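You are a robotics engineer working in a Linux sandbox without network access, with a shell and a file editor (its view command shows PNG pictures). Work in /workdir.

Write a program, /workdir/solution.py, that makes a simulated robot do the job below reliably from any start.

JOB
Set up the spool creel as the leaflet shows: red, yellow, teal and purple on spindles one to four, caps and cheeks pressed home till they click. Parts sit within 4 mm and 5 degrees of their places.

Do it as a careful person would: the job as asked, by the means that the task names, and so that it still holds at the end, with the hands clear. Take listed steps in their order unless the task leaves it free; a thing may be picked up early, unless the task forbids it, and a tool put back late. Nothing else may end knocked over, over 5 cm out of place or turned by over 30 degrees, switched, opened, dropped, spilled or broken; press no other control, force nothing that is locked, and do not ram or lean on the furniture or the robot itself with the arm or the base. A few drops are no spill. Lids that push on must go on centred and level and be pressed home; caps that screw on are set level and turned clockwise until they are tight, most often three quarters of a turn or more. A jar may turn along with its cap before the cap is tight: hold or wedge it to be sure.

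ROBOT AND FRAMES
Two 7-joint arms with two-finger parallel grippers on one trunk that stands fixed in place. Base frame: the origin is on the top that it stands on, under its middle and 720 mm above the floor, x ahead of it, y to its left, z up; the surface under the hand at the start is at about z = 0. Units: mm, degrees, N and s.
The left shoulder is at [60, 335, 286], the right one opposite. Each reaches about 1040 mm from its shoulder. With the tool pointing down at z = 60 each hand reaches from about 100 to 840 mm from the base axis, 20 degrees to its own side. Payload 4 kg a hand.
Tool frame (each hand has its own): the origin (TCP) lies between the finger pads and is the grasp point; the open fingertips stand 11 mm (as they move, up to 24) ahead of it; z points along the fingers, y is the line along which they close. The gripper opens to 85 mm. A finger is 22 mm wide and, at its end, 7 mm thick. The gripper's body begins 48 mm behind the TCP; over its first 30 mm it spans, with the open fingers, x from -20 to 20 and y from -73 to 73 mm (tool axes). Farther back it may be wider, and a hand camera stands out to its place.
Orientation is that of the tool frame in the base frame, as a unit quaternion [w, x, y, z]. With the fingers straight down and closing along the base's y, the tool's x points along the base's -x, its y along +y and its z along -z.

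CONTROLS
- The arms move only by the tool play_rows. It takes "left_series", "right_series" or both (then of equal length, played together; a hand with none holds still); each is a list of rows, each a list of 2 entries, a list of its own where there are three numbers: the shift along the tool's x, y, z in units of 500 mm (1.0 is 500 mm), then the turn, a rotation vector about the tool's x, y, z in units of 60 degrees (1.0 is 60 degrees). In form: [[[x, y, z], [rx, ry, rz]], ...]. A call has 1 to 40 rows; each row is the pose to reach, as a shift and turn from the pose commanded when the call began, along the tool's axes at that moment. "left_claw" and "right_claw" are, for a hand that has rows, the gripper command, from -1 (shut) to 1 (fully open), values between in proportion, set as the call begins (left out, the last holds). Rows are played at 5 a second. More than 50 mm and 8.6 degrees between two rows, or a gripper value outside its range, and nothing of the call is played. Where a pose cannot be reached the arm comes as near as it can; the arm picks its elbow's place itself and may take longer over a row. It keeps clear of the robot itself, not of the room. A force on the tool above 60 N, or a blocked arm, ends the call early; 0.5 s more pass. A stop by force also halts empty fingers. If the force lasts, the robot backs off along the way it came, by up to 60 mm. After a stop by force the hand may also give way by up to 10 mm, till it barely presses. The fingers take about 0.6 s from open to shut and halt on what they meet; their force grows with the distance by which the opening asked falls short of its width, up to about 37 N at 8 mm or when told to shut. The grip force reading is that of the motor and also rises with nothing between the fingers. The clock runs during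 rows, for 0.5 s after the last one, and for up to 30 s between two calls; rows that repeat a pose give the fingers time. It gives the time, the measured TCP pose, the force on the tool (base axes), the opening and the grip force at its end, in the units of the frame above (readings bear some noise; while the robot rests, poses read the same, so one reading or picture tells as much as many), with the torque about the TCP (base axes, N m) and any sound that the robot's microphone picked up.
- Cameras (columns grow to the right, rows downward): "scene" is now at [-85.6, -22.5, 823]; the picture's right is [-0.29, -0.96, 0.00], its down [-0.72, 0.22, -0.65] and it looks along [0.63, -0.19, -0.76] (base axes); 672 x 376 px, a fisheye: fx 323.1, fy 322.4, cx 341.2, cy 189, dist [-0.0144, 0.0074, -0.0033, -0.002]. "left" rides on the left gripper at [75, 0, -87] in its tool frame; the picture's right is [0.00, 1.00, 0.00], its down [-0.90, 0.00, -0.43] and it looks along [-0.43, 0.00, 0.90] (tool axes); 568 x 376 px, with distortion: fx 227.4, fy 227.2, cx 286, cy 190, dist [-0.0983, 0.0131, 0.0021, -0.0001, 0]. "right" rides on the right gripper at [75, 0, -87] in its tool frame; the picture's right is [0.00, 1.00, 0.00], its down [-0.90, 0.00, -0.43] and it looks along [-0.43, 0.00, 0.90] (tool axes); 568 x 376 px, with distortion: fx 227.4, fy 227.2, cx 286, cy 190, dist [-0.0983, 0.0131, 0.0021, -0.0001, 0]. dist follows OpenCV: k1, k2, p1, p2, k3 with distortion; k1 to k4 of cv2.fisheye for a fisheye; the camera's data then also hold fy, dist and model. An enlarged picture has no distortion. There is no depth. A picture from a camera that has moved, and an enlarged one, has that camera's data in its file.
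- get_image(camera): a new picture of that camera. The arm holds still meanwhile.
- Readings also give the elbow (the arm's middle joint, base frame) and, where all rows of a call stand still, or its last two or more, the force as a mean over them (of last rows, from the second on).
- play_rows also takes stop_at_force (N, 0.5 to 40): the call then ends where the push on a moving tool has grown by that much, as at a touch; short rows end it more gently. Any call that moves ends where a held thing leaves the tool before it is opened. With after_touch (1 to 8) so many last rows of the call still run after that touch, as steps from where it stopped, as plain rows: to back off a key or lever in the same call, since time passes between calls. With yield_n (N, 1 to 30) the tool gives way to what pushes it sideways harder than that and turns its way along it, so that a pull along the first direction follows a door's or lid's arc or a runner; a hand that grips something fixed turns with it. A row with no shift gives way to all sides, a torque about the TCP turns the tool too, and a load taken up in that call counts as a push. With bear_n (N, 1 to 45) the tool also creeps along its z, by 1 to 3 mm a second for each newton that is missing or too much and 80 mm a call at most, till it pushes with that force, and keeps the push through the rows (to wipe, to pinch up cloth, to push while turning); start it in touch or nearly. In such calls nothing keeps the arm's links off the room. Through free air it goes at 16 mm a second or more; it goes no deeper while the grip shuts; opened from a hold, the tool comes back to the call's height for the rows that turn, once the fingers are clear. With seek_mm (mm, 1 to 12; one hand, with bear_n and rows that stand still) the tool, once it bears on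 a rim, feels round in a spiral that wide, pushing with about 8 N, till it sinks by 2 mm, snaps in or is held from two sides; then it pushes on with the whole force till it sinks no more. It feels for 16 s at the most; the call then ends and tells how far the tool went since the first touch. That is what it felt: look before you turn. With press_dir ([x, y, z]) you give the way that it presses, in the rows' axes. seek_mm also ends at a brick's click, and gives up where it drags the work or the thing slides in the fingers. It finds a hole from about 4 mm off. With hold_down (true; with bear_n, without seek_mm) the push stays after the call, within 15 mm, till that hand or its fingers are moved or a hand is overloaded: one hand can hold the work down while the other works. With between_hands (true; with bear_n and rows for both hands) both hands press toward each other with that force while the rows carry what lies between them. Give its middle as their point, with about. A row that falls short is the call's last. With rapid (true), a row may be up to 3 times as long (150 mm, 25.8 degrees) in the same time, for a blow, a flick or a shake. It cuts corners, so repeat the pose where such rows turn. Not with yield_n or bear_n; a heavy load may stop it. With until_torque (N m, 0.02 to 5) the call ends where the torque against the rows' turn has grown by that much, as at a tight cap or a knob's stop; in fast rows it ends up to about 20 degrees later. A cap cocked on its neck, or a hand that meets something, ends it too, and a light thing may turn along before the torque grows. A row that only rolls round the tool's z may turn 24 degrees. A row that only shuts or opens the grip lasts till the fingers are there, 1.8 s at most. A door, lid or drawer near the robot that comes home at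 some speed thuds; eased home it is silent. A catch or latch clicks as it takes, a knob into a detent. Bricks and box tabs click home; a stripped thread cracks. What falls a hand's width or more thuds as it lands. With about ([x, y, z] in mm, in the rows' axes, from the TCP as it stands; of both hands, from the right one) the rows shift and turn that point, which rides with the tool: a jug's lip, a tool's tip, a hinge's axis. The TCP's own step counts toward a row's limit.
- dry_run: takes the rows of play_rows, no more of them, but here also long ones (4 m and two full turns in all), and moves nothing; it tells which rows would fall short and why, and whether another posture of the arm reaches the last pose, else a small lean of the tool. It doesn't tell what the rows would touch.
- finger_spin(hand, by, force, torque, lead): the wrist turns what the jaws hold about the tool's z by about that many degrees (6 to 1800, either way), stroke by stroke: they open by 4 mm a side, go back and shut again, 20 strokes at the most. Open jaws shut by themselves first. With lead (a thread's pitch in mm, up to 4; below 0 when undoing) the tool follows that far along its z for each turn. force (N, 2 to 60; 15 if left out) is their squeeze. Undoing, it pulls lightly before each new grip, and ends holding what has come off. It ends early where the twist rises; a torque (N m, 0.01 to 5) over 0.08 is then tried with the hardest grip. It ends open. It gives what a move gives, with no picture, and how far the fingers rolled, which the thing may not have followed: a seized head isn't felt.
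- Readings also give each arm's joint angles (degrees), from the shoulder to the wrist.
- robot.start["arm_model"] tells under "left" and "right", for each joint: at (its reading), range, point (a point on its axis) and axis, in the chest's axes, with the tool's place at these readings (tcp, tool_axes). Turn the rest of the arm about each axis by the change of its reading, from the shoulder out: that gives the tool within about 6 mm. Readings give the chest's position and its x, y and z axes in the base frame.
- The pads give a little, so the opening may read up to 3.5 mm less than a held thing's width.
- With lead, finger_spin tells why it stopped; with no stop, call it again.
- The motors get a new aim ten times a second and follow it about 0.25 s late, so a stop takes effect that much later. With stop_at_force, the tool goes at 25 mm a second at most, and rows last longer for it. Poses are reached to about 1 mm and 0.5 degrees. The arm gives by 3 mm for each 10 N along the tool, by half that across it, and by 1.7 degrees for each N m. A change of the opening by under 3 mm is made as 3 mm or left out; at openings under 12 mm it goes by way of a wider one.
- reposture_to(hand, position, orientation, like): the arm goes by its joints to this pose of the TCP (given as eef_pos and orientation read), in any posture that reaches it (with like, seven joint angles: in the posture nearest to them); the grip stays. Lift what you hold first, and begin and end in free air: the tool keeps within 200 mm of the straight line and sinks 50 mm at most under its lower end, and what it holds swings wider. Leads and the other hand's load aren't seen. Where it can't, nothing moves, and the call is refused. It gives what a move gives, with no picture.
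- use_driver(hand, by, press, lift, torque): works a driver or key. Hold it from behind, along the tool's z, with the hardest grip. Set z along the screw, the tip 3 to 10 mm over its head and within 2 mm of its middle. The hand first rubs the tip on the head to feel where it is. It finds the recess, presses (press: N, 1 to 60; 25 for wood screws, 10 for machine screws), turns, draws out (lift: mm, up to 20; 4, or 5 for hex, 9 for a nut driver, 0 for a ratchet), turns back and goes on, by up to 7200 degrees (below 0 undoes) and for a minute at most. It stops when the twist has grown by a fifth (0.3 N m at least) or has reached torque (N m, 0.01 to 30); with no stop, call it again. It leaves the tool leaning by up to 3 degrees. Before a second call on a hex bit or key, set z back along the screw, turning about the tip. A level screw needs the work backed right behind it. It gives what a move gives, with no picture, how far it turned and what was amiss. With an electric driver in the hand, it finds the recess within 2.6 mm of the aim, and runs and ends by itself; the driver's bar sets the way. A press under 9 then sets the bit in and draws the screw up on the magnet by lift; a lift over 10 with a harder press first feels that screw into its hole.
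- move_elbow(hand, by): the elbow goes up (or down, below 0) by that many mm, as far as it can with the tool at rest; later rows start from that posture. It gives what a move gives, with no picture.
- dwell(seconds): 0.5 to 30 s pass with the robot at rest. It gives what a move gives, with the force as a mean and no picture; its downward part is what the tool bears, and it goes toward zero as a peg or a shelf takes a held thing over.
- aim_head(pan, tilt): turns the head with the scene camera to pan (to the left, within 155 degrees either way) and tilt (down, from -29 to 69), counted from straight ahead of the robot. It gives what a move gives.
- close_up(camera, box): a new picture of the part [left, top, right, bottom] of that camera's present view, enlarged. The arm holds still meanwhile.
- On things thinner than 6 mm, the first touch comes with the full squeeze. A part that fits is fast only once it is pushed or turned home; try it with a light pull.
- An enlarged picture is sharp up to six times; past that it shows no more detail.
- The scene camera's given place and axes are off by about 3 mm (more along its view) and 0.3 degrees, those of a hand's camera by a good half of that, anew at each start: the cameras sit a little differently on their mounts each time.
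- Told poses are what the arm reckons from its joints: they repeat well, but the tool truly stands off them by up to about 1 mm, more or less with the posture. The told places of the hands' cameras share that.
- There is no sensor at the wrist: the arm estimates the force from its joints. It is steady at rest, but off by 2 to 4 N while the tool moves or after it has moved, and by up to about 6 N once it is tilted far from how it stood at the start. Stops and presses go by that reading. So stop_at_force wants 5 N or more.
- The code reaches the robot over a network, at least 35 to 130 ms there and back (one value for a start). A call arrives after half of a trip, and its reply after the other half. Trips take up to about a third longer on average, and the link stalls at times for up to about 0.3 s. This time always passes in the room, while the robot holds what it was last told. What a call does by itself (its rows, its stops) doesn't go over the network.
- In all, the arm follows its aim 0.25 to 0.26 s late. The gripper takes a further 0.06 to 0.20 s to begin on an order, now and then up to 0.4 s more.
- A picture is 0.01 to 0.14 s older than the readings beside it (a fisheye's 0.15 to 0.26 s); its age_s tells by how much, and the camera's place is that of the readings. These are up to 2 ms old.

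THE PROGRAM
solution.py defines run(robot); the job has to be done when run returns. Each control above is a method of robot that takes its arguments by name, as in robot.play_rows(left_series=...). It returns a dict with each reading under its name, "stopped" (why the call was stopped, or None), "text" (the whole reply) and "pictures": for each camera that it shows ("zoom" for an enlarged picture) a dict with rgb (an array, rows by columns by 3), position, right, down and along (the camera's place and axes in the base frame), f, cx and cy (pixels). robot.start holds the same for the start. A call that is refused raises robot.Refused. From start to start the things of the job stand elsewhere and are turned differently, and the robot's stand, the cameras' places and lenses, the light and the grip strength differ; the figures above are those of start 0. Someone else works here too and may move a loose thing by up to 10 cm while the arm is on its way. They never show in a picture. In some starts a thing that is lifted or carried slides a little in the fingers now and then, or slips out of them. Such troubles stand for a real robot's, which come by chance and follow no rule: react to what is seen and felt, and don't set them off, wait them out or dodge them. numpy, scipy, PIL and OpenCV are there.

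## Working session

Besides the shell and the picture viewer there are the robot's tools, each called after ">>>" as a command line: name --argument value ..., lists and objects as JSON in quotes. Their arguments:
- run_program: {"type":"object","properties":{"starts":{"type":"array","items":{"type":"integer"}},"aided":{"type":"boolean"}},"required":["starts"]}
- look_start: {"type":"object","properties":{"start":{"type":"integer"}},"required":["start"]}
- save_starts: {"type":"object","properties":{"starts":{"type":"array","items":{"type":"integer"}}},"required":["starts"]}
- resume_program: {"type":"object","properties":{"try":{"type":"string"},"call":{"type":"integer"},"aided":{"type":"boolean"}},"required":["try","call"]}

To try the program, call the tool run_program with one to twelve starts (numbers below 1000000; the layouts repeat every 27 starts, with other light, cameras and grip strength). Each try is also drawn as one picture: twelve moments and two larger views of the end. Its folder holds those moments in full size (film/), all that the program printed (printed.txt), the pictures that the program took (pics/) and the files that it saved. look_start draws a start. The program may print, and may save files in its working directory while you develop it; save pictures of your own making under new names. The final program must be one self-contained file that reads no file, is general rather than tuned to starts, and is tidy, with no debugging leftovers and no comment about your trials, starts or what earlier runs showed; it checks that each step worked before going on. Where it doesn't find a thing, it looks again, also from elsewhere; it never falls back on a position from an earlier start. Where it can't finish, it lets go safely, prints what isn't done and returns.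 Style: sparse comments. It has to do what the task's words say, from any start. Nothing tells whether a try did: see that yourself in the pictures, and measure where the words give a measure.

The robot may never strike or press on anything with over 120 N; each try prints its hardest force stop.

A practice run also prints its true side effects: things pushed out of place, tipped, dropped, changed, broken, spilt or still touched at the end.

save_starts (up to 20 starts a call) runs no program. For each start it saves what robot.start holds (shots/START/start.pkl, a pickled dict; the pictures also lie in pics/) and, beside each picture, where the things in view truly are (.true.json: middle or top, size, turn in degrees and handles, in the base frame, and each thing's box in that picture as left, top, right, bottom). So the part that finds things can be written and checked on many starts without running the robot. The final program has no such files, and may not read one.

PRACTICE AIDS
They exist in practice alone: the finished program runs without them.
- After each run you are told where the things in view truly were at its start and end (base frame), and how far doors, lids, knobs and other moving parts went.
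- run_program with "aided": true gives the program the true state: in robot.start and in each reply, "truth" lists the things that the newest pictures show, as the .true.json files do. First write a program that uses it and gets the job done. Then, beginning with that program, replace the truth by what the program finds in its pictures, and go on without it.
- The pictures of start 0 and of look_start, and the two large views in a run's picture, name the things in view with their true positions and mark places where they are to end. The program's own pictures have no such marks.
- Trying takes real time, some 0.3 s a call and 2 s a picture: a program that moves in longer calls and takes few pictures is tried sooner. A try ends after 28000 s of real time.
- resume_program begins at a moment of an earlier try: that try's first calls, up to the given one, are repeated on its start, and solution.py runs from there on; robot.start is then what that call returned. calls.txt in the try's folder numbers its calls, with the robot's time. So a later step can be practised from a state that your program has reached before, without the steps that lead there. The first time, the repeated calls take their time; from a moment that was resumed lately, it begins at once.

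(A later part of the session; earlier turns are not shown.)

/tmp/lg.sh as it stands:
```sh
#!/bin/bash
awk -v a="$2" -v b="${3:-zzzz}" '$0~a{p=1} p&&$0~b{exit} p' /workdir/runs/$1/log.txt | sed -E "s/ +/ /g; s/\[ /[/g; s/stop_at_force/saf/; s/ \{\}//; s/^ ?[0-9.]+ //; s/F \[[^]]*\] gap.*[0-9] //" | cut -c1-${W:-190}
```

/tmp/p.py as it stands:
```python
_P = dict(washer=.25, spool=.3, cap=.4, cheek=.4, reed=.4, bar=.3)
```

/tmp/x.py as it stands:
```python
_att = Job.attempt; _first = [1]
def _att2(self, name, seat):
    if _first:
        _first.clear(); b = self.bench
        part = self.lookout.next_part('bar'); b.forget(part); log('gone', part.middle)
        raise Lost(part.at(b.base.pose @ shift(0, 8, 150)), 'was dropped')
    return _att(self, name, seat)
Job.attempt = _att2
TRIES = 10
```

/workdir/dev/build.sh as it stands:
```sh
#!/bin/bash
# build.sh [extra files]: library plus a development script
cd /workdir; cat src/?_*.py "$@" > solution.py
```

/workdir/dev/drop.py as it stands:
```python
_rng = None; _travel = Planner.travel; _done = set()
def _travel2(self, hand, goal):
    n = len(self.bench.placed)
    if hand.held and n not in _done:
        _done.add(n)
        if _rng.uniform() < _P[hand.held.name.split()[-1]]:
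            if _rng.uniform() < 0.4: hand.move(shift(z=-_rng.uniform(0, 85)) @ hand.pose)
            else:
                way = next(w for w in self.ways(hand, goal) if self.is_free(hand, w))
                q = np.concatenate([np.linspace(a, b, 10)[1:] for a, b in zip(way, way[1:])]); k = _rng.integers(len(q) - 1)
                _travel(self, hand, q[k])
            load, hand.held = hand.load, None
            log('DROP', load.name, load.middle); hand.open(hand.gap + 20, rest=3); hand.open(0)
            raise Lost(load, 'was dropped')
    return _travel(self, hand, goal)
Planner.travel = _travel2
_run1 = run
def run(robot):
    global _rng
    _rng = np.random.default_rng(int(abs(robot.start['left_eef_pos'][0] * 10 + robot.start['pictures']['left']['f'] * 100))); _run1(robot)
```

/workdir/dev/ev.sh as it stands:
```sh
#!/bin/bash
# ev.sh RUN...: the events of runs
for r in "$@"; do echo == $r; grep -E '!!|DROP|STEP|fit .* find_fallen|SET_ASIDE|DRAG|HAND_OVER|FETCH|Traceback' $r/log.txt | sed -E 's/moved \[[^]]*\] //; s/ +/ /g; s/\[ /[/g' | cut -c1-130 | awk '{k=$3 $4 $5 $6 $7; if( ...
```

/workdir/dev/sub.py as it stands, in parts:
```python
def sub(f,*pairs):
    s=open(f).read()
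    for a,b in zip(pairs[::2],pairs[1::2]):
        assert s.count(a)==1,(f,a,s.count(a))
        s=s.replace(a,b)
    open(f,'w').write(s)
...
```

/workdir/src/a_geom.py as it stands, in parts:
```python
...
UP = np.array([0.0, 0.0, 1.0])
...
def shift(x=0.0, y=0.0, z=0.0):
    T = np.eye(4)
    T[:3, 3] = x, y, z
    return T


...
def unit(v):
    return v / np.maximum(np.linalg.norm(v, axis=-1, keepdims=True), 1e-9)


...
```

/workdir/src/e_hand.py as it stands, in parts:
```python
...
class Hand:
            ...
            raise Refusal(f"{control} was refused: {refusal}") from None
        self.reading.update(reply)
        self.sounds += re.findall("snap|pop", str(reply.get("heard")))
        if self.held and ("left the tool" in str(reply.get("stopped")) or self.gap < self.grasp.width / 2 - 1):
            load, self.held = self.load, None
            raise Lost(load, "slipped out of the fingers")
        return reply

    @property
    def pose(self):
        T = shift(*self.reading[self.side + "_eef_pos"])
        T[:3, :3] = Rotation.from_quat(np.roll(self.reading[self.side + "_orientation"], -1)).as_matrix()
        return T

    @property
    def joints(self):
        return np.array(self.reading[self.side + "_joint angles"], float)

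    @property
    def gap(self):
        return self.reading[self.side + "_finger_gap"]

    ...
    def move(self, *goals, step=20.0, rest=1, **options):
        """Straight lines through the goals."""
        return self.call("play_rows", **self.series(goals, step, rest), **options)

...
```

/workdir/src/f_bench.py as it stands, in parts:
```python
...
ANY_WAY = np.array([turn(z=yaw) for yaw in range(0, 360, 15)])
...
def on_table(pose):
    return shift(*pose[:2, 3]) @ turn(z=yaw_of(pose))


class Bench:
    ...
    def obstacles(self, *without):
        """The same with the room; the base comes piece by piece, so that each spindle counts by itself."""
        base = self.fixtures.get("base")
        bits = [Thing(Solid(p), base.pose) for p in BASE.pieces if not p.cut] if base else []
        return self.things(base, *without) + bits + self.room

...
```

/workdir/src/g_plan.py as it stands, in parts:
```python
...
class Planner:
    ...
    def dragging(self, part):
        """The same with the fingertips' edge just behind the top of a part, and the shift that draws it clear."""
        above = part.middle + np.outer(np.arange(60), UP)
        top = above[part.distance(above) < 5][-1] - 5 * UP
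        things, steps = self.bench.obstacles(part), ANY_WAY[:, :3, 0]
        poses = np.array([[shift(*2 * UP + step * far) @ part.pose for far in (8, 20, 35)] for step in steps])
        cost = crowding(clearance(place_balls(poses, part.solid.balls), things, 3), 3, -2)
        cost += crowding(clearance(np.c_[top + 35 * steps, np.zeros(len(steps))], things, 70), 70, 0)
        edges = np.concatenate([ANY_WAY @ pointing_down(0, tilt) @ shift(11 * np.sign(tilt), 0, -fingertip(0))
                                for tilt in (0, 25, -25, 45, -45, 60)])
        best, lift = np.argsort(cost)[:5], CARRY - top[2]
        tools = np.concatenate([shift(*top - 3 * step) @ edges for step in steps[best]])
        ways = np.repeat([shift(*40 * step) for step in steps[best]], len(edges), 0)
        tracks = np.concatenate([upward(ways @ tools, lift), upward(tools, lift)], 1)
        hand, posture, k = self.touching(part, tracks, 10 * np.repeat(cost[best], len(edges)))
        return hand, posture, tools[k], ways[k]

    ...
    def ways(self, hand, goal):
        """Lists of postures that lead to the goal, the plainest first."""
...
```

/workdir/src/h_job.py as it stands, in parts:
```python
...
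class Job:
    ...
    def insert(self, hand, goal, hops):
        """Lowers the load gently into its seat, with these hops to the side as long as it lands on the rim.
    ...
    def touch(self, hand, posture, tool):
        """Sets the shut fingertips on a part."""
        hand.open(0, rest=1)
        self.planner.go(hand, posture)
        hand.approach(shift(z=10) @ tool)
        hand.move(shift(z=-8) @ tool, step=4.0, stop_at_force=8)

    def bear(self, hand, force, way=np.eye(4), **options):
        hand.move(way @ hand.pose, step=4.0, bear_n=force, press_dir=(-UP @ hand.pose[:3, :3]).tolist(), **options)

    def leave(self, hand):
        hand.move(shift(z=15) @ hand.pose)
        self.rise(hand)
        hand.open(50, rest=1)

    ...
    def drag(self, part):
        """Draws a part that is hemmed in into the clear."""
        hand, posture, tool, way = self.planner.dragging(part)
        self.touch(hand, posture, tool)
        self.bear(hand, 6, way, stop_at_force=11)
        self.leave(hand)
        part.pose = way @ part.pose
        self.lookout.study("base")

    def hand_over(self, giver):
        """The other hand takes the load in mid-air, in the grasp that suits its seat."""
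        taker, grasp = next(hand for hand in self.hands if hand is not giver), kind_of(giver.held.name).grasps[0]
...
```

```bash
cd /workdir; grep -E "DRAG|!!|find_fallen bar|FETCH|pick|bear|STUDY" runs/035_start70/log.txt | sed -E 's/ +/ /g; s/q \[[^]]*\] //; s/moved \[[^]]*\] //' | cut -c1-170 | head -60; ls runs/035_start70/film
```

```text
1321.4 #594 fit 10 find_fallen bar share 0.95 at [ 253.11 -115.3 32.95] 11.3 err [-0.89 -1.3 -1.05]
1321.4 #594 pick 0.7s none
1321.4 #594 pick 0.7s none
1321.4 #594 DRAG bar
1344.2 #602 play r bear 12 {'bear_n': 6, 'stop_at_force': 11} [ 252.2 -115. 63.8] F [-1.5 1.4 -1.1] gap 0.0 20.8 STOP
1348.5 #605 STUDY base
1350.3 #607 !! take Lost the bar lies where the fingers can't take it
1368.2 #611 fit 21 find_fallen bar share 0.95 at [ 248.04 -110.33 32.51] 11.3 err [-0.96 -0.33 -0.49]
1368.2 #611 pick 0.6s none
1368.2 #611 pick 0.7s none
1368.2 #611 DRAG bar
1384.8 #616 play r bear 11 {'bear_n': 6, 'stop_at_force': 11} [ 259.6 -106.7 64.5] F [ 0. -0.1 -0.8] gap 0.0 18.2 STOP
1389.2 #619 STUDY base
1391.6 #621 !! take Lost the bar lies where the fingers can't take it
1414.3 #628 fit 35 find_fallen bar share 0.90 at [ 260.81 -106.92 33.94] 10.9 err [-0.19 -1.92 0.94]
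1414.3 #628 pick 0.7s none
1414.3 #628 pick 0.7s none
1414.3 #628 DRAG bar
1445.5 #637 play r bear 12 {'bear_n': 6, 'stop_at_force': 11} [ 259.4 -107.4 64.2] F [-0.9 0.9 0.1] gap 0.0 18.5 STOP
1449.8 #640 STUDY base
1453.7 #642 !! take Lost the bar lies where the fingers can't take it
1473.3 #646 fit 56 find_fallen bar share 0.84 at [ 266.58 -104.86 32.17] 10.4 err [ 5.58 0.14 -0.83]
1473.3 #646 pick 0.7s none
1473.3 #646 pick 0.7s none
1473.3 #646 DRAG bar
1473.3 #646 !! drag Lost the bar is where the fingers can't get at it
1505.5 #653 fit 67 find_fallen bar share 0.79 at [ 260.87 -107.04 32.74] 10.5 err [-0.13 -2.04 -0.26]
1505.5 #653 pick 0.7s none
1505.5 #653 pick 0.7s none
1505.5 #653 DRAG bar
1533.4 #661 play r bear 12 {'bear_n': 6, 'stop_at_force': 11} [ 259.7 -107.4 64.1] F [-2.2 2.9 -0.9] gap 0.0 18.7 STOP
1537.5 #664 STUDY base
1549.0 #669 !! take Lost the bar lies where the fingers can't take it
1634.9 #692 fit 110 find_fallen bar share 0.77 at [ 252.7 -107.2 31.7] 10.4 err [-8.3 -2.2 -1.3]
1634.9 #692 pick 0.7s none
1634.9 #692 pick 0.7s none
1634.9 #692 DRAG bar
1634.9 #692 !! drag Lost the bar is where the fingers can't get at it
1663.7 #699 fit 130 find_fallen bar share 0.75 at [ 252.94 -108.3 31.34] 10.5 err [-8.06 -3.3 -1.66]
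1663.7 #699 pick 0.7s none
1663.7 #699 pick 0.7s none
1663.7 #699 DRAG bar
1663.7 #699 !! drag Lost the bar is where the fingers can't get at it
1702.5 #706 fit 141 find_fallen bar share 0.83 at [ 260.03 -105.75 32.41] 10.4 err [-0.97 -0.75 -0.59]
1702.5 #706 pick 0.7s none
1702.5 #706 pick 0.7s none
1702.5 #706 DRAG bar
1702.5 #706 !! drag Lost the bar is where the fingers can't get at it
1744.0 #714 fit 164 find_fallen bar share 0.94 at [ 260.76 -106.32 33.32] 10.5 err [-0.24 -1.32 0.32]
1744.0 #714 pick 0.7s none
1744.0 #714 pick 0.7s none
1744.0 #714 DRAG bar
1744.0 #714 !! drag Lost the bar is where the fingers can't get at it
00_0s.png
01_54s.png
02_118s.png
03_175s.png
04_279s.png
05_394s.png
06_612s.png
07_851s.png
08_1054s.png
09_1240s.png
10_1531s.png
11_1767s.png
```

```bash
cd /workdir; cat > /tmp/e.py <<'EOF'
import sys; sys.path.insert(0, 'dev')
from sub import *
sub('src/h_job.py', '''    def bear(self, hand, force, way=np.eye(4), **options):
        hand.move(way @ hand.pose, step=4.0, bear_n=force, press_dir=(-UP @ hand.pose[:3, :3]).tolist(), **options)
''', '''    def bear(self, hand, force, way=np.eye(4), rest=1):
        hand.move(way @ hand.pose, step=4.0, rest=rest, bear_n=force, press_dir=(-UP @ hand.pose[:3, :3]).tolist())
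''')
sub('src/h_job.py', '''        hand, posture, tool, way = self.planner.dragging(part)
        self.touch(hand, posture, tool)
        self.bear(hand, 6, way, stop_at_force=11)
        self.leave(hand)
        part.pose = way @ part.pose
''', '''        hand, posture, tool, way = self.planner.dragging(part)
        self.touch(hand, posture, tool)
        for _ in range(4):
            self.bear(hand, 6, shift(*10 * way))
            if np.hypot(*hand.force[:2]) > 13:
                break
            part.pose = shift(*10 * way) @ part.pose
        self.leave(hand)
''')
sub('src/h_job.py', '''"""Draws a part that is hemmed in into the clear."""''', '''"""Draws a part that is hemmed in toward the clear, as far as it comes easily."""''')
sub('src/e_hand.py', '''    @property
    def load(self):''', '''    @property
    def force(self):
        return self.reading[self.side + "_ft_force"]

    @property
    def load(self):''')
sub('src/g_plan.py', '''and the shift that draws it clear."""''', '''and the way that leads it clear."""''')
sub('src/g_plan.py', '''self.bench.obstacles(part), ANY_WAY[:, :3, 0]''', '''self.bench.obstacles(part), (on_table(part.pose) @ ANY_WAY)[:, :3, 0]''')
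sub('src/g_plan.py', '''        return hand, posture, tools[k], ways[k]''', '''        return hand, posture, tools[k], unit(ways[k, :3, 3])''')
EOF
python3 /tmp/e.py; awk 'length>120{print FILENAME": "FNR}' src/*; dev/resume.sh 034_start70 590 /tmp/x.py
```

```text
(no output)
```

>>> resume_program --try "034_start70" --call 605 --aided true

```text
start 70: the program ran to its end; ended at 1595 s after 108 calls; force stops 0; side effects: none; picture: runs/036_start70/film.png
truly, at the start (base frame, mm): creel base middle [260.0, -102.0, 58.0], turned -169.0 degrees; felt brake washer middle [307.0, 316.0, 19.0], turned -92.0 degrees; red yarn spool middle [297.0, 153.0, 35.0], turned 7.0 degrees; felt brake washer middle [361.0, 314.0, 19.0], turned -92.0 degrees; yellow yarn spool middle [444.0, 223.0, 35.0], turned -95.0 degrees; felt brake washer middle [415.0, 313.0, 19.0], turned -92.0 degrees; teal yarn spool middle [97.0, 137.0, 35.0], turned -86.0 degrees; felt brake washer middle [469.0, 311.0, 19.0], turned -92.0 degrees; purple yarn spool middle [360.0, 491.0, 35.0], turned 64.0 degrees; tension bar middle [270.0, -373.0, 21.0], turned -71.0 degrees; tension bar middle [288.0, -425.0, 21.0], turned -71.0 degrees; reed middle [306.0, -478.0, 47.0], turned 19.0 degrees; stop cap middle [261.0, 70.0, 10.0], turned 175.0 degrees; stop cap middle [364.0, 92.0, 10.0], turned -109.0 degrees; stop cap middle [408.0, 78.0, 10.0], turned -140.0 degrees; slotted cheek middle [186.0, -329.0, 43.0], turned -71.0 degrees
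truly, at the end (base frame, mm): creel base middle [253.0, -103.0, 58.0], turned -169.0 degrees; red yarn spool middle [365.0, -131.0, 65.0], turned 132.0 degrees; yellow yarn spool middle [297.0, -142.0, 65.0], turned -130.0 degrees; teal yarn spool middle [228.0, -157.0, 65.0], turned -35.0 degrees; purple yarn spool middle [159.0, -169.0, 65.0], turned -120.0 degrees; tension bar middle [250.0, -84.0, 66.0], turned 101.0 degrees; tension bar middle [241.0, -43.0, 66.0], turned -79.0 degrees; reed middle [245.0, -64.0, 68.0], turned 11.0 degrees; stop cap middle [228.0, -155.0, 113.0], turned -109.0 degrees; stop cap middle [159.0, -168.0, 113.0], turned -14.0 degrees; stop cap middle [365.0, -129.0, 113.0], turned -158.0 degrees; stop cap middle [296.0, -142.0, 113.0], turned -174.0 degrees; slotted cheek middle [344.0, -45.0, 47.0], turned -169.0 degrees; slotted cheek middle [148.0, -82.0, 47.0], turned 10.0 degrees
The creel is set up.
sim 1594 s, 698 calls, cpu 46
```

```bash
cd /workdir; grep -E "DRAG|!!|find_fallen bar|FETCH|pick|bear|STUDY|examine " runs/036_start70/log.txt | sed -E 's/ +/ /g; s/q \[[^]]*\] //; s/moved \[[^]]*\] //' | cut -c1-150 | head -60
```

```text
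1322.2 #594 fit 12 find_fallen bar share 0.86 at [ 253.38 -115.45 32.74] 11.3 err [-0.62 -1.45 -1.26]
1322.2 #594 pick 0.7s none
1322.2 #594 pick 0.7s none
1322.2 #594 DRAG bar
1345.3 #602 play r bear 4 {'bear_n': 6} [ 246.8 -114.4 60.7] F [1.3 0.5 1. ] gap 0.0 20.8 
1346.7 #603 play r bear 4 {'bear_n': 6} [ 241.3 -113.6 60.2] F [11.8 1.5 7.3] gap 0.0 19.9 
1348.2 #604 play r bear 4 {'bear_n': 6} [ 233.7 -113.4 60.2] F [15.9 -0.5 7.5] gap 0.0 15.0 
1352.5 #607 STUDY base
1354.3 #609 !! take Lost the bar lies where the fingers can't take it
1371.8 #613 fit 42 find_fallen bar share 0.89 at [ 239.28 -108.25 32.65] 9.7 err [-0.72 -0.25 -1.35]
1371.8 #613 pick 0.6s none
1371.8 #613 pick 0.6s none
1371.8 #613 DRAG bar
1392.3 #618 play r bear 4 {'bear_n': 6} [ 233.9 -108.9 64.4] F [4.2 2.1 6.9] gap 0.0 15.5 
1393.7 #619 play r bear 4 {'bear_n': 6} [ 224. -111.2 64.6] F [2.5 0.9 6.8] gap 0.0 15.7 
1395.1 #620 play r bear 4 {'bear_n': 6} [ 212.8 -112.5 62.7] F [2.5 2.3 5.5] gap 0.0 15.4 
1396.6 #621 play r bear 4 {'bear_n': 6} [ 203.2 -114.7 62.7] F [2. 1.6 4.5] gap 0.0 15.4 
1401.0 #624 STUDY base
1404.6 #626 !! take Lost the bar lies where the fingers can't take it
1435.1 #634 fit 61 find_fallen bar share 0.96 at [ 205.32 -116.34 30.99] 9.3 err [ 0.32 -1.34 -1.01]
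1435.1 #634 pick 0.7s none
1435.1 #634 pick 0.5s (np.float64(52.1), 'left', [77.0, 35.0, -30.0, 93.0, 38.0, 69.0, -131.0], 'spin', 180, 'tilt', 20, 'w', 9.5)
1435.1 #634 pick 0.5s (np.float64(48.4), 'left', [69.0, 39.0, -45.0, 93.0, 46.0, 75.0, 42.0], 'spin', 0, 'tilt', 20, 'w', 9.5)
1435.1 #634 pick 0.1s (np.float64(29.8), 'right', [46.0, 30.0, -30.0, 99.0, 18.0, 56.0, 97.0], 'spin', 0, 'tilt', 0, 'w', 9.5)
1435.1 #634 FETCH bar left 
1481.8 #650 !! take Hiccup the bar had to be laid another way
1481.8 #650 pick 0.2s (np.float64(29.8), 'right', [46.0, 30.0, -30.0, 99.0, 18.0, 56.0, 97.0], 'spin', 180, 'tilt', 0, 'w', 9.5)
1481.8 #650 FETCH bar right 
1536.4 #674 examine 0.5s off 0.5 bar
1536.4 #674 pick 0.2s (np.float64(17.1), 'right', [-1.0, 12.0, 15.0, 125.0, 5.0, 53.0, -148.0], 'spin', 0, 'tilt', 12, 'w', 9.5)
1536.4 #674 FETCH bar right 
1580.1 #696 fit 85 examine bar share 0.76 at [239.55 -45.51 70.19] -169.9 err [-1.45 -2.51 4.19]
1580.1 #696 fit 86 examine bar share 0.80 at [242.4 -45.08 71.97] -168.1 err [ 1.4 -2.08 5.97]
1580.1 #696 fit 87 examine bar share 0.61 at [218.62 -52.44 49.08] -169.3 err [-22.38 -9.44 -16.92]
1580.1 #696 fit 88 examine bar share 0.55 at [264.31 -43.96 49.37] -169.0 err [ 23.31 -0.96 -16.63]
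1580.1 #696 examine 1.8s off 0.8 bar
```

```bash
cd /workdir; cp -r src /tmp/src_036; echo "_P = dict(washer=0,spool=0,cap=0,cheek=.3,reed=.5,bar=.75); TRIES = 14" > /tmp/p.py; dev/build.sh dev/log.py dev/drop.py /tmp/p.py
```

```text
(no output)
```

>>> run_program --starts '[32,41,57,59,64,67,72,31]' --aided true

```text
start 32: the program ran to its end; ended at 2071 s after 871 calls; force stops 0; side effects: none; picture: runs/037_start32/film.png
truly, at the start (base frame, mm): creel base middle [203.0, -133.0, 58.0], turned -96.0 degrees; felt brake washer middle [244.0, 212.0, 19.0], turned -90.0 degrees; red yarn spool middle [287.0, 355.0, 35.0], turned -1.0 degrees; felt brake washer middle [298.0, 212.0, 19.0], turned -90.0 degrees; yellow yarn spool middle [98.0, 95.0, 35.0], turned -149.0 degrees; felt brake washer middle [352.0, 212.0, 19.0], turned -90.0 degrees; teal yarn spool middle [364.0, -87.0, 35.0], turned 108.0 degrees; felt brake washer middle [406.0, 212.0, 19.0], turned -90.0 degrees; purple yarn spool middle [112.0, 243.0, 35.0], turned -17.0 degrees; tension bar middle [255.0, -467.0, 21.0], turned -86.0 degrees; tension bar middle [259.0, -522.0, 21.0], turned -86.0 degrees; reed middle [263.0, -577.0, 47.0], turned 4.0 degrees; stop cap middle [179.0, 70.0, 10.0], turned -178.0 degrees; stop cap middle [294.0, 137.0, 10.0], turned -119.0 degrees; stop cap middle [306.0, 66.0, 10.0], turned -25.0 degrees; stop cap middle [157.0, 161.0, 10.0], turned 82.0 degrees
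truly, at the end (base frame, mm): creel base middle [203.0, -133.0, 58.0], turned -96.0 degrees; red yarn spool middle [261.0, -34.0, 65.0], turned -140.0 degrees; yellow yarn spool middle [254.0, -104.0, 65.0], turned -134.0 degrees; felt brake washer middle [253.0, -103.0, 28.0], turned -117.0 degrees; teal yarn spool middle [246.0, -172.0, 65.0], turned 75.0 degrees; felt brake washer middle [260.0, -34.0, 28.0], turned -139.0 degrees; purple yarn spool middle [240.0, -243.0, 65.0], turned 158.0 degrees; tension bar middle [184.0, -131.0, 66.0], turned 174.0 degrees; tension bar middle [223.0, -214.0, 64.0], turned -8.0 degrees; reed middle [163.0, -128.0, 68.0], turned 84.0 degrees; stop cap middle [246.0, -173.0, 113.0], turned 161.0 degrees; stop cap middle [260.0, -34.0, 113.0], turned -109.0 degrees; stop cap middle [253.0, -103.0, 113.0], turned -30.0 degrees; stop cap middle [239.0, -243.0, 113.0], turned 61.0 degrees; slotted cheek middle [173.0, -30.0, 47.0], turned -96.0 degrees; slotted cheek middle [153.0, -229.0, 47.0], turned -96.0 degrees
Stopped: no bar is to be seen.
Not done: bar.
sim 2071 s, 871 calls, cpu 312

start 41: the program ran to its end; ended at 1122 s after 557 calls; force stops 0; side effects: none; picture: runs/037_start41/film.png
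truly, at the start (base frame, mm): creel base middle [353.0, 132.0, 58.0], turned -86.0 degrees; felt brake washer middle [291.0, 523.0, 19.0], turned -91.0 degrees; red yarn spool middle [321.0, 340.0, 35.0], turned -25.0 degrees; felt brake washer middle [345.0, 522.0, 19.0], turned -91.0 degrees; yellow yarn spool middle [162.0, 42.0, 35.0], turned 66.0 degrees; felt brake washer middle [399.0, 522.0, 19.0], turned -91.0 degrees; teal yarn spool middle [394.0, 663.0, 35.0], turned -19.0 degrees; felt brake washer middle [453.0, 521.0, 19.0], turned -91.0 degrees; purple yarn spool middle [597.0, 388.0, 35.0], turned 159.0 degrees; tension bar middle [285.0, -190.0, 21.0], turned -68.0 degrees; tension bar middle [306.0, -241.0, 21.0], turned -68.0 degrees; reed middle [327.0, -293.0, 47.0], turned 22.0 degrees; stop cap middle [123.0, 659.0, 10.0], turned 19.0 degrees; stop cap middle [235.0, 709.0, 10.0], turned 25.0 degrees; stop cap middle [146.0, 361.0, 10.0], turned 114.0 degrees; stop cap middle [161.0, 504.0, 10.0], turned 125.0 degrees
truly, at the end (base frame, mm): creel base middle [353.0, 132.0, 58.0], turned -86.0 degrees; felt brake washer middle [408.0, 30.0, 28.0], turned 142.0 degrees; red yarn spool middle [392.0, 240.0, 65.0], turned -21.0 degrees; felt brake washer middle [402.0, 100.0, 28.0], turned -136.0 degrees; yellow yarn spool middle [397.0, 169.0, 65.0], turned -8.0 degrees; felt brake washer middle [397.0, 169.0, 28.0], turned -96.0 degrees; teal yarn spool middle [403.0, 99.0, 65.0], turned -134.0 degrees; felt brake washer middle [392.0, 240.0, 28.0], turned -180.0 degrees; purple yarn spool middle [408.0, 29.0, 65.0], turned 164.0 degrees; tension bar middle [334.0, 130.0, 66.0], turned -176.0 degrees; tension bar middle [293.0,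 127.0, 66.0], turned 4.0 degrees; reed middle [313.0, 130.0, 68.0], turned 94.0 degrees; stop cap middle [402.0, 100.0, 113.0], turned -172.0 degrees; stop cap middle [397.0, 170.0, 113.0], turned -121.0 degrees; stop cap middle [408.0, 30.0, 113.0], turned 74.0 degrees; stop cap middle [392.0, 240.0, 113.0], turned 115.0 degrees
The creel is set up.
sim 1122 s, 557 calls, cpu 82

start 57: the program ran to its end; ended at 2011 s after 824 calls; force stops 0; side effects: none; picture: runs/037_start57/film.png
truly, at the start (base frame, mm): creel base middle [338.0, 94.0, 58.0], turned -90.0 degrees; felt brake washer middle [244.0, 462.0, 19.0], turned -90.0 degrees; red yarn spool middle [179.0, 242.0, 35.0], turned 104.0 degrees; felt brake washer middle [298.0, 462.0, 19.0], turned -90.0 degrees; yellow yarn spool middle [264.0, 338.0, 35.0], turned 65.0 degrees; felt brake washer middle [352.0, 462.0, 19.0], turned -90.0 degrees; teal yarn spool middle [171.0, 117.0, 35.0], turned -57.0 degrees; felt brake washer middle [406.0, 462.0, 19.0], turned -90.0 degrees; purple yarn spool middle [262.0, 611.0, 35.0], turned -137.0 degrees; tension bar middle [271.0, -238.0, 21.0], turned -76.0 degrees; tension bar middle [284.0, -291.0, 21.0], turned -76.0 degrees; reed middle [297.0, -345.0, 47.0], turned 14.0 degrees; stop cap middle [338.0, 300.0, 10.0], turned -146.0 degrees; stop cap middle [369.0, 369.0, 10.0], turned -12.0 degrees; stop cap middle [362.0, 609.0, 10.0], turned -31.0 degrees; stop cap middle [586.0, 420.0, 10.0], turned 137.0 degrees
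truly, at the end (base frame, mm): creel base middle [338.0, 94.0, 58.0], turned -90.0 degrees; felt brake washer middle [385.0, 129.0, 28.0], turned -179.0 degrees; red yarn spool middle [385.0, 199.0, 65.0], turned 59.0 degrees; felt brake washer middle [386.0, -11.0, 28.0], turned -167.0 degrees; yellow yarn spool middle [385.0, 130.0, 65.0], turned 80.0 degrees; felt brake washer middle [386.0, 60.0, 28.0], turned 109.0 degrees; teal yarn spool middle [386.0, 59.0, 65.0], turned -102.0 degrees; felt brake washer middle [385.0, 199.0, 28.0], turned -73.0 degrees; purple yarn spool middle [386.0, -11.0, 65.0], turned 119.0 degrees; tension bar middle [331.0, -37.0, 59.0], turned -34.0 degrees; tension bar middle [319.0, 94.0, 66.0], turned 0.0 degrees; reed middle [298.0, 92.0, 68.0], turned -90.0 degrees; stop cap middle [386.0, -11.0, 113.0], turned -116.0 degrees; stop cap middle [385.0, 59.0, 113.0], turned -56.0 degrees; stop cap middle [385.0, 129.0, 113.0], turned -166.0 degrees; stop cap middle [384.0, 199.0, 113.0], turned 78.0 degrees
Stopped: no bar is to be seen.
Not done: bar.
sim 2011 s, 824 calls, cpu 346

start 59: the program ran to its end; ended at 704 s after 304 calls; force stops 0; side effects: none; picture: runs/037_start59/film.png
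truly, at the start (base frame, mm): creel base middle [203.0, -133.0, 58.0], turned -96.0 degrees; felt brake washer middle [244.0, 212.0, 19.0], turned -90.0 degrees; red yarn spool middle [287.0, 355.0, 35.0], turned -1.0 degrees; felt brake washer middle [298.0, 212.0, 19.0], turned -90.0 degrees; yellow yarn spool middle [98.0, 95.0, 35.0], turned -149.0 degrees; felt brake washer middle [352.0, 212.0, 19.0], turned -90.0 degrees; teal yarn spool middle [364.0, -87.0, 35.0], turned 108.0 degrees; felt brake washer middle [406.0, 212.0, 19.0], turned -90.0 degrees; purple yarn spool middle [112.0, 243.0, 35.0], turned -17.0 degrees; tension bar middle [255.0, -467.0, 21.0], turned -86.0 degrees; tension bar middle [259.0, -522.0, 21.0], turned -86.0 degrees; reed middle [263.0, -577.0, 47.0], turned 4.0 degrees; stop cap middle [179.0, 70.0, 10.0], turned -178.0 degrees; stop cap middle [294.0, 137.0, 10.0], turned -119.0 degrees; stop cap middle [306.0, 66.0, 10.0], turned -25.0 degrees; stop cap middle [157.0, 161.0, 10.0], turned 82.0 degrees
truly, at the end (base frame, mm): creel base middle [203.0, -133.0, 58.0], turned -96.0 degrees; felt brake washer middle [246.0, -173.0, 28.0], turned -78.0 degrees; red yarn spool middle [284.0, 119.0, 24.0], turned 72.0 degrees; felt brake washer middle [239.0, -243.0, 28.0], turned -83.0 degrees; yellow yarn spool middle [98.0, 95.0, 35.0], turned -149.0 degrees; felt brake washer middle [253.0, -103.0, 28.0], turned -119.0 degrees; teal yarn spool middle [364.0, -87.0, 35.0], turned 108.0 degrees; felt brake washer middle [260.0, -33.0, 28.0], turned -108.0 degrees; purple yarn spool middle [112.0, 243.0, 35.0], turned -17.0 degrees; tension bar middle [255.0, -467.0, 21.0], turned -86.0 degrees; tension bar middle [259.0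, -522.0, 21.0], turned -86.0 degrees; reed middle [263.0, -577.0, 47.0], turned 4.0 degrees; stop cap middle [274.0, 79.0, 10.0], turned -123.0 degrees; stop cap middle [306.0, 66.0, 10.0], turned -25.0 degrees; stop cap middle [157.0, 161.0, 10.0], turned 82.0 degrees; slotted cheek middle [185.0, -403.0, 43.0], turned -86.0 degrees
Stopped: the hand met something.
Not done: red spool, yellow spool, teal spool, purple spool, cap, cap, cap, cap, cheek, cheek, reed, bar, bar.
sim 704 s, 304 calls, cpu 46

start 64: the program ran to its end; ended at 2589 s after 967 calls; force stops 0; side effects: none; picture: runs/037_start64/film.png
truly, at the start (base frame, mm): creel base middle [332.0, -171.0, 58.0], turned -88.0 degrees; felt brake washer middle [308.0, 192.0, 19.0], turned -82.0 degrees; red yarn spool middle [175.0, -60.0, 35.0], turned -172.0 degrees; felt brake washer middle [362.0, 199.0, 19.0], turned -82.0 degrees; yellow yarn spool middle [136.0, 192.0, 35.0], turned -55.0 degrees; felt brake washer middle [415.0, 207.0, 19.0], turned -82.0 degrees; teal yarn spool middle [262.0, 368.0, 35.0], turned -140.0 degrees; felt brake washer middle [469.0, 214.0, 19.0], turned -82.0 degrees; purple yarn spool middle [173.0, 42.0, 35.0], turned 171.0 degrees; tension bar middle [305.0, -487.0, 21.0], turned -89.0 degrees; tension bar middle [305.0, -542.0, 21.0], turned -89.0 degrees; reed middle [306.0, -598.0, 47.0], turned 1.0 degrees; stop cap middle [209.0, 105.0, 10.0], turned 88.0 degrees; stop cap middle [310.0, 88.0, 10.0], turned 116.0 degrees; stop cap middle [356.0, 61.0, 10.0], turned 15.0 degrees; stop cap middle [313.0, 39.0, 10.0], turned 51.0 degrees
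truly, at the end (base frame, mm): creel base middle [332.0, -171.0, 58.0], turned -88.0 degrees; felt brake washer middle [375.0, -65.0, 28.0], turned -65.0 degrees; red yarn spool middle [374.0, -65.0, 65.0], turned -126.0 degrees; felt brake washer middle [377.0, -135.0, 28.0], turned 69.0 degrees; yellow yarn spool middle [378.0, -134.0, 65.0], turned -113.0 degrees; felt brake washer middle [380.0, -205.0, 28.0], turned -168.0 degrees; teal yarn spool middle [381.0, -204.0, 65.0], turned -152.0 degrees; felt brake washer middle [382.0, -275.0, 28.0], turned -51.0 degrees; purple yarn spool middle [383.0, -274.0, 65.0], turned 85.0 degrees; tension bar middle [313.0, -172.0, 66.0], turned -178.0 degrees; tension bar middle [272.0, -231.0, 58.0], turned 1.0 degrees; reed middle [292.0, -174.0, 68.0], turned 92.0 degrees; stop cap middle [375.0, -65.0, 113.0], turned 15.0 degrees; stop cap middle [377.0, -135.0, 113.0], turned 73.0 degrees; stop cap middle [380.0, -205.0, 113.0], turned 1.0 degrees; stop cap middle [382.0, -275.0, 113.0], turned 7.0 degrees
Stopped: no bar is to be seen.
Not done: bar.
sim 2589 s, 967 calls, cpu 508

start 67: the program ran to its end; ended at 1728 s after 734 calls; force stops 0; side effects: none; picture: runs/037_start67/film.png
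truly, at the start (base frame, mm): creel base middle [272.0, -117.0, 58.0], turned 9.0 degrees; felt brake washer middle [234.0, 303.0, 19.0], turned -94.0 degrees; red yarn spool middle [335.0, 202.0, 35.0], turned -121.0 degrees; felt brake washer middle [288.0, 300.0, 19.0], turned -94.0 degrees; yellow yarn spool middle [45.0, 87.0, 35.0], turned 99.0 degrees; felt brake washer middle [342.0, 296.0, 19.0], turned -94.0 degrees; teal yarn spool middle [103.0, 219.0, 35.0], turned 106.0 degrees; felt brake washer middle [396.0, 292.0, 19.0], turned -94.0 degrees; purple yarn spool middle [387.0, 94.0, 35.0], turned -83.0 degrees; tension bar middle [285.0, -384.0, 21.0], turned -66.0 degrees; tension bar middle [308.0, -434.0, 21.0], turned -66.0 degrees; reed middle [331.0, -485.0, 47.0], turned 24.0 degrees; stop cap middle [403.0, 427.0, 10.0], turned 4.0 degrees; stop cap middle [618.0, 169.0, 10.0], turned -180.0 degrees; stop cap middle [301.0, 117.0, 10.0], turned -20.0 degrees; stop cap middle [493.0, 327.0, 10.0], turned 17.0 degrees
truly, at the end (base frame, mm): creel base middle [272.0, -117.0, 58.0], turned 9.0 degrees; felt brake washer middle [369.0, -54.0, 28.0], turned -104.0 degrees; red yarn spool middle [160.0, -86.0, 65.0], turned -143.0 degrees; felt brake washer middle [299.0, -65.0, 28.0], turned 157.0 degrees; yellow yarn spool middle [230.0, -75.0, 65.0], turned 64.0 degrees; felt brake washer middle [161.0, -87.0, 28.0], turned 92.0 degrees; teal yarn spool middle [301.0, -64.0, 65.0], turned 114.0 degrees; felt brake washer middle [230.0, -76.0, 28.0], turned 138.0 degrees; purple yarn spool middle [369.0, -53.0, 65.0], turned -62.0 degrees; tension bar middle [282.0, -176.0, 66.0], turned 99.0 degrees; tension bar middle [275.0, -135.0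, 66.0], turned 99.0 degrees; reed middle [280.0, -156.0, 68.0], turned 9.0 degrees; stop cap middle [230.0, -76.0, 113.0], turned -138.0 degrees; stop cap middle [299.0, -65.0, 113.0], turned 115.0 degrees; stop cap middle [161.0, -87.0, 113.0], turned -55.0 degrees; stop cap middle [369.0, -54.0, 113.0], turned -80.0 degrees
The creel is set up.
sim 1728 s, 734 calls, cpu 261

start 72: the program ran to its end; ended at 909 s after 363 calls; force stops 0; side effects: none; picture: runs/037_start72/film.png
truly, at the start (base frame, mm): creel base middle [270.0, 176.0, 58.0], turned -93.0 degrees; red yarn spool middle [46.0, 713.0, 35.0], turned 124.0 degrees; yellow yarn spool middle [256.0, 421.0, 35.0], turned 33.0 degrees; felt brake washer middle [191.0, 525.0, 19.0], turned -87.0 degrees; teal yarn spool middle [491.0, 388.0, 35.0], turned -163.0 degrees; felt brake washer middle [245.0, 528.0, 19.0], turned -87.0 degrees; purple yarn spool middle [37.0, 232.0, 35.0], turned -42.0 degrees; tension bar middle [241.0, -92.0, 21.0], turned -94.0 degrees; tension bar middle [237.0, -147.0, 21.0], turned -94.0 degrees; reed middle [233.0, -203.0, 47.0], turned -4.0 degrees; stop cap middle [372.0, 553.0, 10.0], turned 79.0 degrees; stop cap middle [305.0, 665.0, 10.0], turned 158.0 degrees; stop cap middle [565.0, 610.0, 10.0], turned -15.0 degrees; stop cap middle [404.0, 448.0, 10.0], turned -63.0 degrees; slotted cheek middle [181.0, -19.0, 43.0], turned -94.0 degrees; slotted cheek middle [291.0, -27.0, 43.0], turned -94.0 degrees
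truly, at the end (base frame, mm): creel base middle [270.0, 176.0, 58.0], turned -93.0 degrees; felt brake washer middle [315.0, 139.0, 28.0], turned -116.0 degrees; felt brake washer middle [312.0, 69.0, 28.0], turned 141.0 degrees; yellow yarn spool middle [256.0, 421.0, 35.0], turned 33.0 degrees; felt brake washer middle [319.0, 208.0, 28.0], turned 164.0 degrees; teal yarn spool middle [491.0, 388.0, 35.0], turned -163.0 degrees; felt brake washer middle [321.0, 279.0, 28.0], turned -46.0 degrees; purple yarn spool middle [37.0, 232.0, 35.0], turned -42.0 degrees; tension bar middle [241.0, -92.0, 21.0], turned -94.0 degrees; tension bar middle [237.0, -147.0, 21.0], turned -94.0 degrees; reed middle [233.0, -203.0, 47.0], turned -4.0 degrees; stop cap middle [372.0, 553.0, 10.0], turned 79.0 degrees; stop cap middle [305.0, 665.0, 10.0], turned 158.0 degrees; stop cap middle [565.0, 610.0, 10.0], turned -15.0 degrees; stop cap middle [404.0, 448.0, 10.0], turned -63.0 degrees; slotted cheek middle [181.0, -19.0, 43.0], turned -94.0 degrees
Stopped: no red spool is to be seen.
Not done: red spool, yellow spool, teal spool, purple spool, cap, cap, cap, cap, cheek, cheek, reed, bar, bar.
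sim 909 s, 363 calls, cpu 99

start 31: the program ran to its end; ended at 1805 s after 799 calls; force stops 0; side effects: none; picture: runs/037_start31/film.png
truly, at the start (base frame, mm): creel base middle [329.0, -173.0, 58.0], turned -85.0 degrees; felt brake washer middle [244.0, 212.0, 19.0], turned -90.0 degrees; red yarn spool middle [40.0, 141.0, 35.0], turned -80.0 degrees; felt brake washer middle [298.0, 212.0, 19.0], turned -90.0 degrees; yellow yarn spool middle [139.0, 10.0, 35.0], turned 58.0 degrees; felt brake washer middle [352.0, 212.0, 19.0], turned -90.0 degrees; teal yarn spool middle [408.0, 73.0, 35.0], turned 90.0 degrees; felt brake washer middle [406.0, 212.0, 19.0], turned -90.0 degrees; purple yarn spool middle [504.0, 365.0, 35.0], turned 157.0 degrees; tension bar middle [316.0, -478.0, 21.0], turned -94.0 degrees; tension bar middle [312.0, -533.0, 21.0], turned -94.0 degrees; reed middle [308.0, -589.0, 47.0], turned -4.0 degrees; stop cap middle [292.0, 42.0, 10.0], turned -87.0 degrees; stop cap middle [311.0, 117.0, 10.0], turned 161.0 degrees; stop cap middle [610.0, 96.0, 10.0], turned -29.0 degrees; stop cap middle [607.0, 150.0, 10.0], turned 179.0 degrees
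truly, at the end (base frame, mm): creel base middle [329.0, -173.0, 58.0], turned -85.0 degrees; felt brake washer middle [379.0, -204.0, 28.0], turned 151.0 degrees; red yarn spool middle [365.0, -65.0, 65.0], turned 141.0 degrees; felt brake washer middle [385.0, -274.0, 28.0], turned -98.0 degrees; yellow yarn spool middle [373.0, -134.0, 65.0], turned 153.0 degrees; felt brake washer middle [372.0, -134.0, 28.0], turned 67.0 degrees; teal yarn spool middle [378.0, -205.0, 65.0], turned 65.0 degrees; felt brake washer middle [366.0, -65.0, 28.0], turned -129.0 degrees; purple yarn spool middle [384.0, -274.0, 65.0], turned 148.0 degrees; tension bar middle [319.0, -267.0, 66.0], turned 0.0 degrees; tension bar middle [310.0, -174.0, 73.0], turned 12.0 degrees; reed middle [290.0, -178.0, 68.0], turned 95.0 degrees; stop cap middle [379.0, -204.0, 113.0], turned -143.0 degrees; stop cap middle [385.0, -273.0, 113.0], turned 82.0 degrees; stop cap middle [366.0, -64.0, 113.0], turned -64.0 degrees; stop cap middle [373.0, -134.0, 113.0], turned 146.0 degrees
Stopped: the hand met something.
Not done: bar, bar.
sim 1805 s, 799 calls, cpu 256
```

```bash
cd /workdir; N=30 dev/ev.sh runs/037_start59 runs/037_start72; cat dev/lg.sh
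```

```text
== runs/037_start59
 262.0 #120 STEP red spool 
 291.2 #132 !! aim Lost the red spool slipped out of the fingers
 319.4 #144 fit 56 find_fallen red spool share 0.96 at [344.6 123.79 24.75] 160.1 err [-2.39 0.48 0.75]
 319.4 #144 FETCH red spool left 
 337.6 #153 !! fetch Lost the red spool slipped out of the fingers
 359.6 #161 fit 65 find_fallen red spool share 0.94 at [316.06 107.47 23.34] -17.7 err [-1.3 -0.97 -0.66]
 359.6 #161 FETCH red spool right 
 376.9 #168 !! fetch Bump the hand met something
 383.4 #171 FETCH red spool right 
 399.8 #177 !! fetch Bump the hand met something
 405.7 #180 FETCH red spool right 
 424.5 #187 !! fetch Bump the hand met something
 445.6 #194 FETCH red spool left 
 465.3 #201 !! fetch Bump the hand met something
 470.8 #204 FETCH red spool left 
 485.9 #210 !! fetch Bump the hand met something
 498.9 #217 FETCH red spool right 
 512.0 #223 !! fetch Bump the hand met something
 517.4 #226 FETCH red spool right 
 532.7 #232 !! fetch Bump the hand met something
 539.1 #235 FETCH red spool left 
 560.9 #244 !! fetch Bump the hand met something
 566.8 #247 FETCH red spool right 
 588.3 #257 !! fetch Bump the hand met something
 602.2 #264 FETCH red spool right 
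 624.2 #274 !! fetch Bump the hand met something
 638.4 #281 FETCH red spool right 
 667.0 #291 !! fetch Bump the hand met something
 673.1 #294 FETCH red spool right 
 687.8 #300 !! fetch Bump the hand met something
== runs/037_start72
#!/bin/bash
# lg.sh RUN FROM_PATTERN [TO_PATTERN]
awk -v a="$2" -v b="${3:-zzzz}" '$0~a{p=1} p&&$0~b{exit} p' /workdir/runs/$1/log.txt | sed -E "s/q \[[^]]*\]//; s/ +/ /g; s/\[ /[/g; s/stop_at_force/saf/; s/ \{\}//; s/^ ?[0-9.]+ //" | cut -c1-${W:-190}
```

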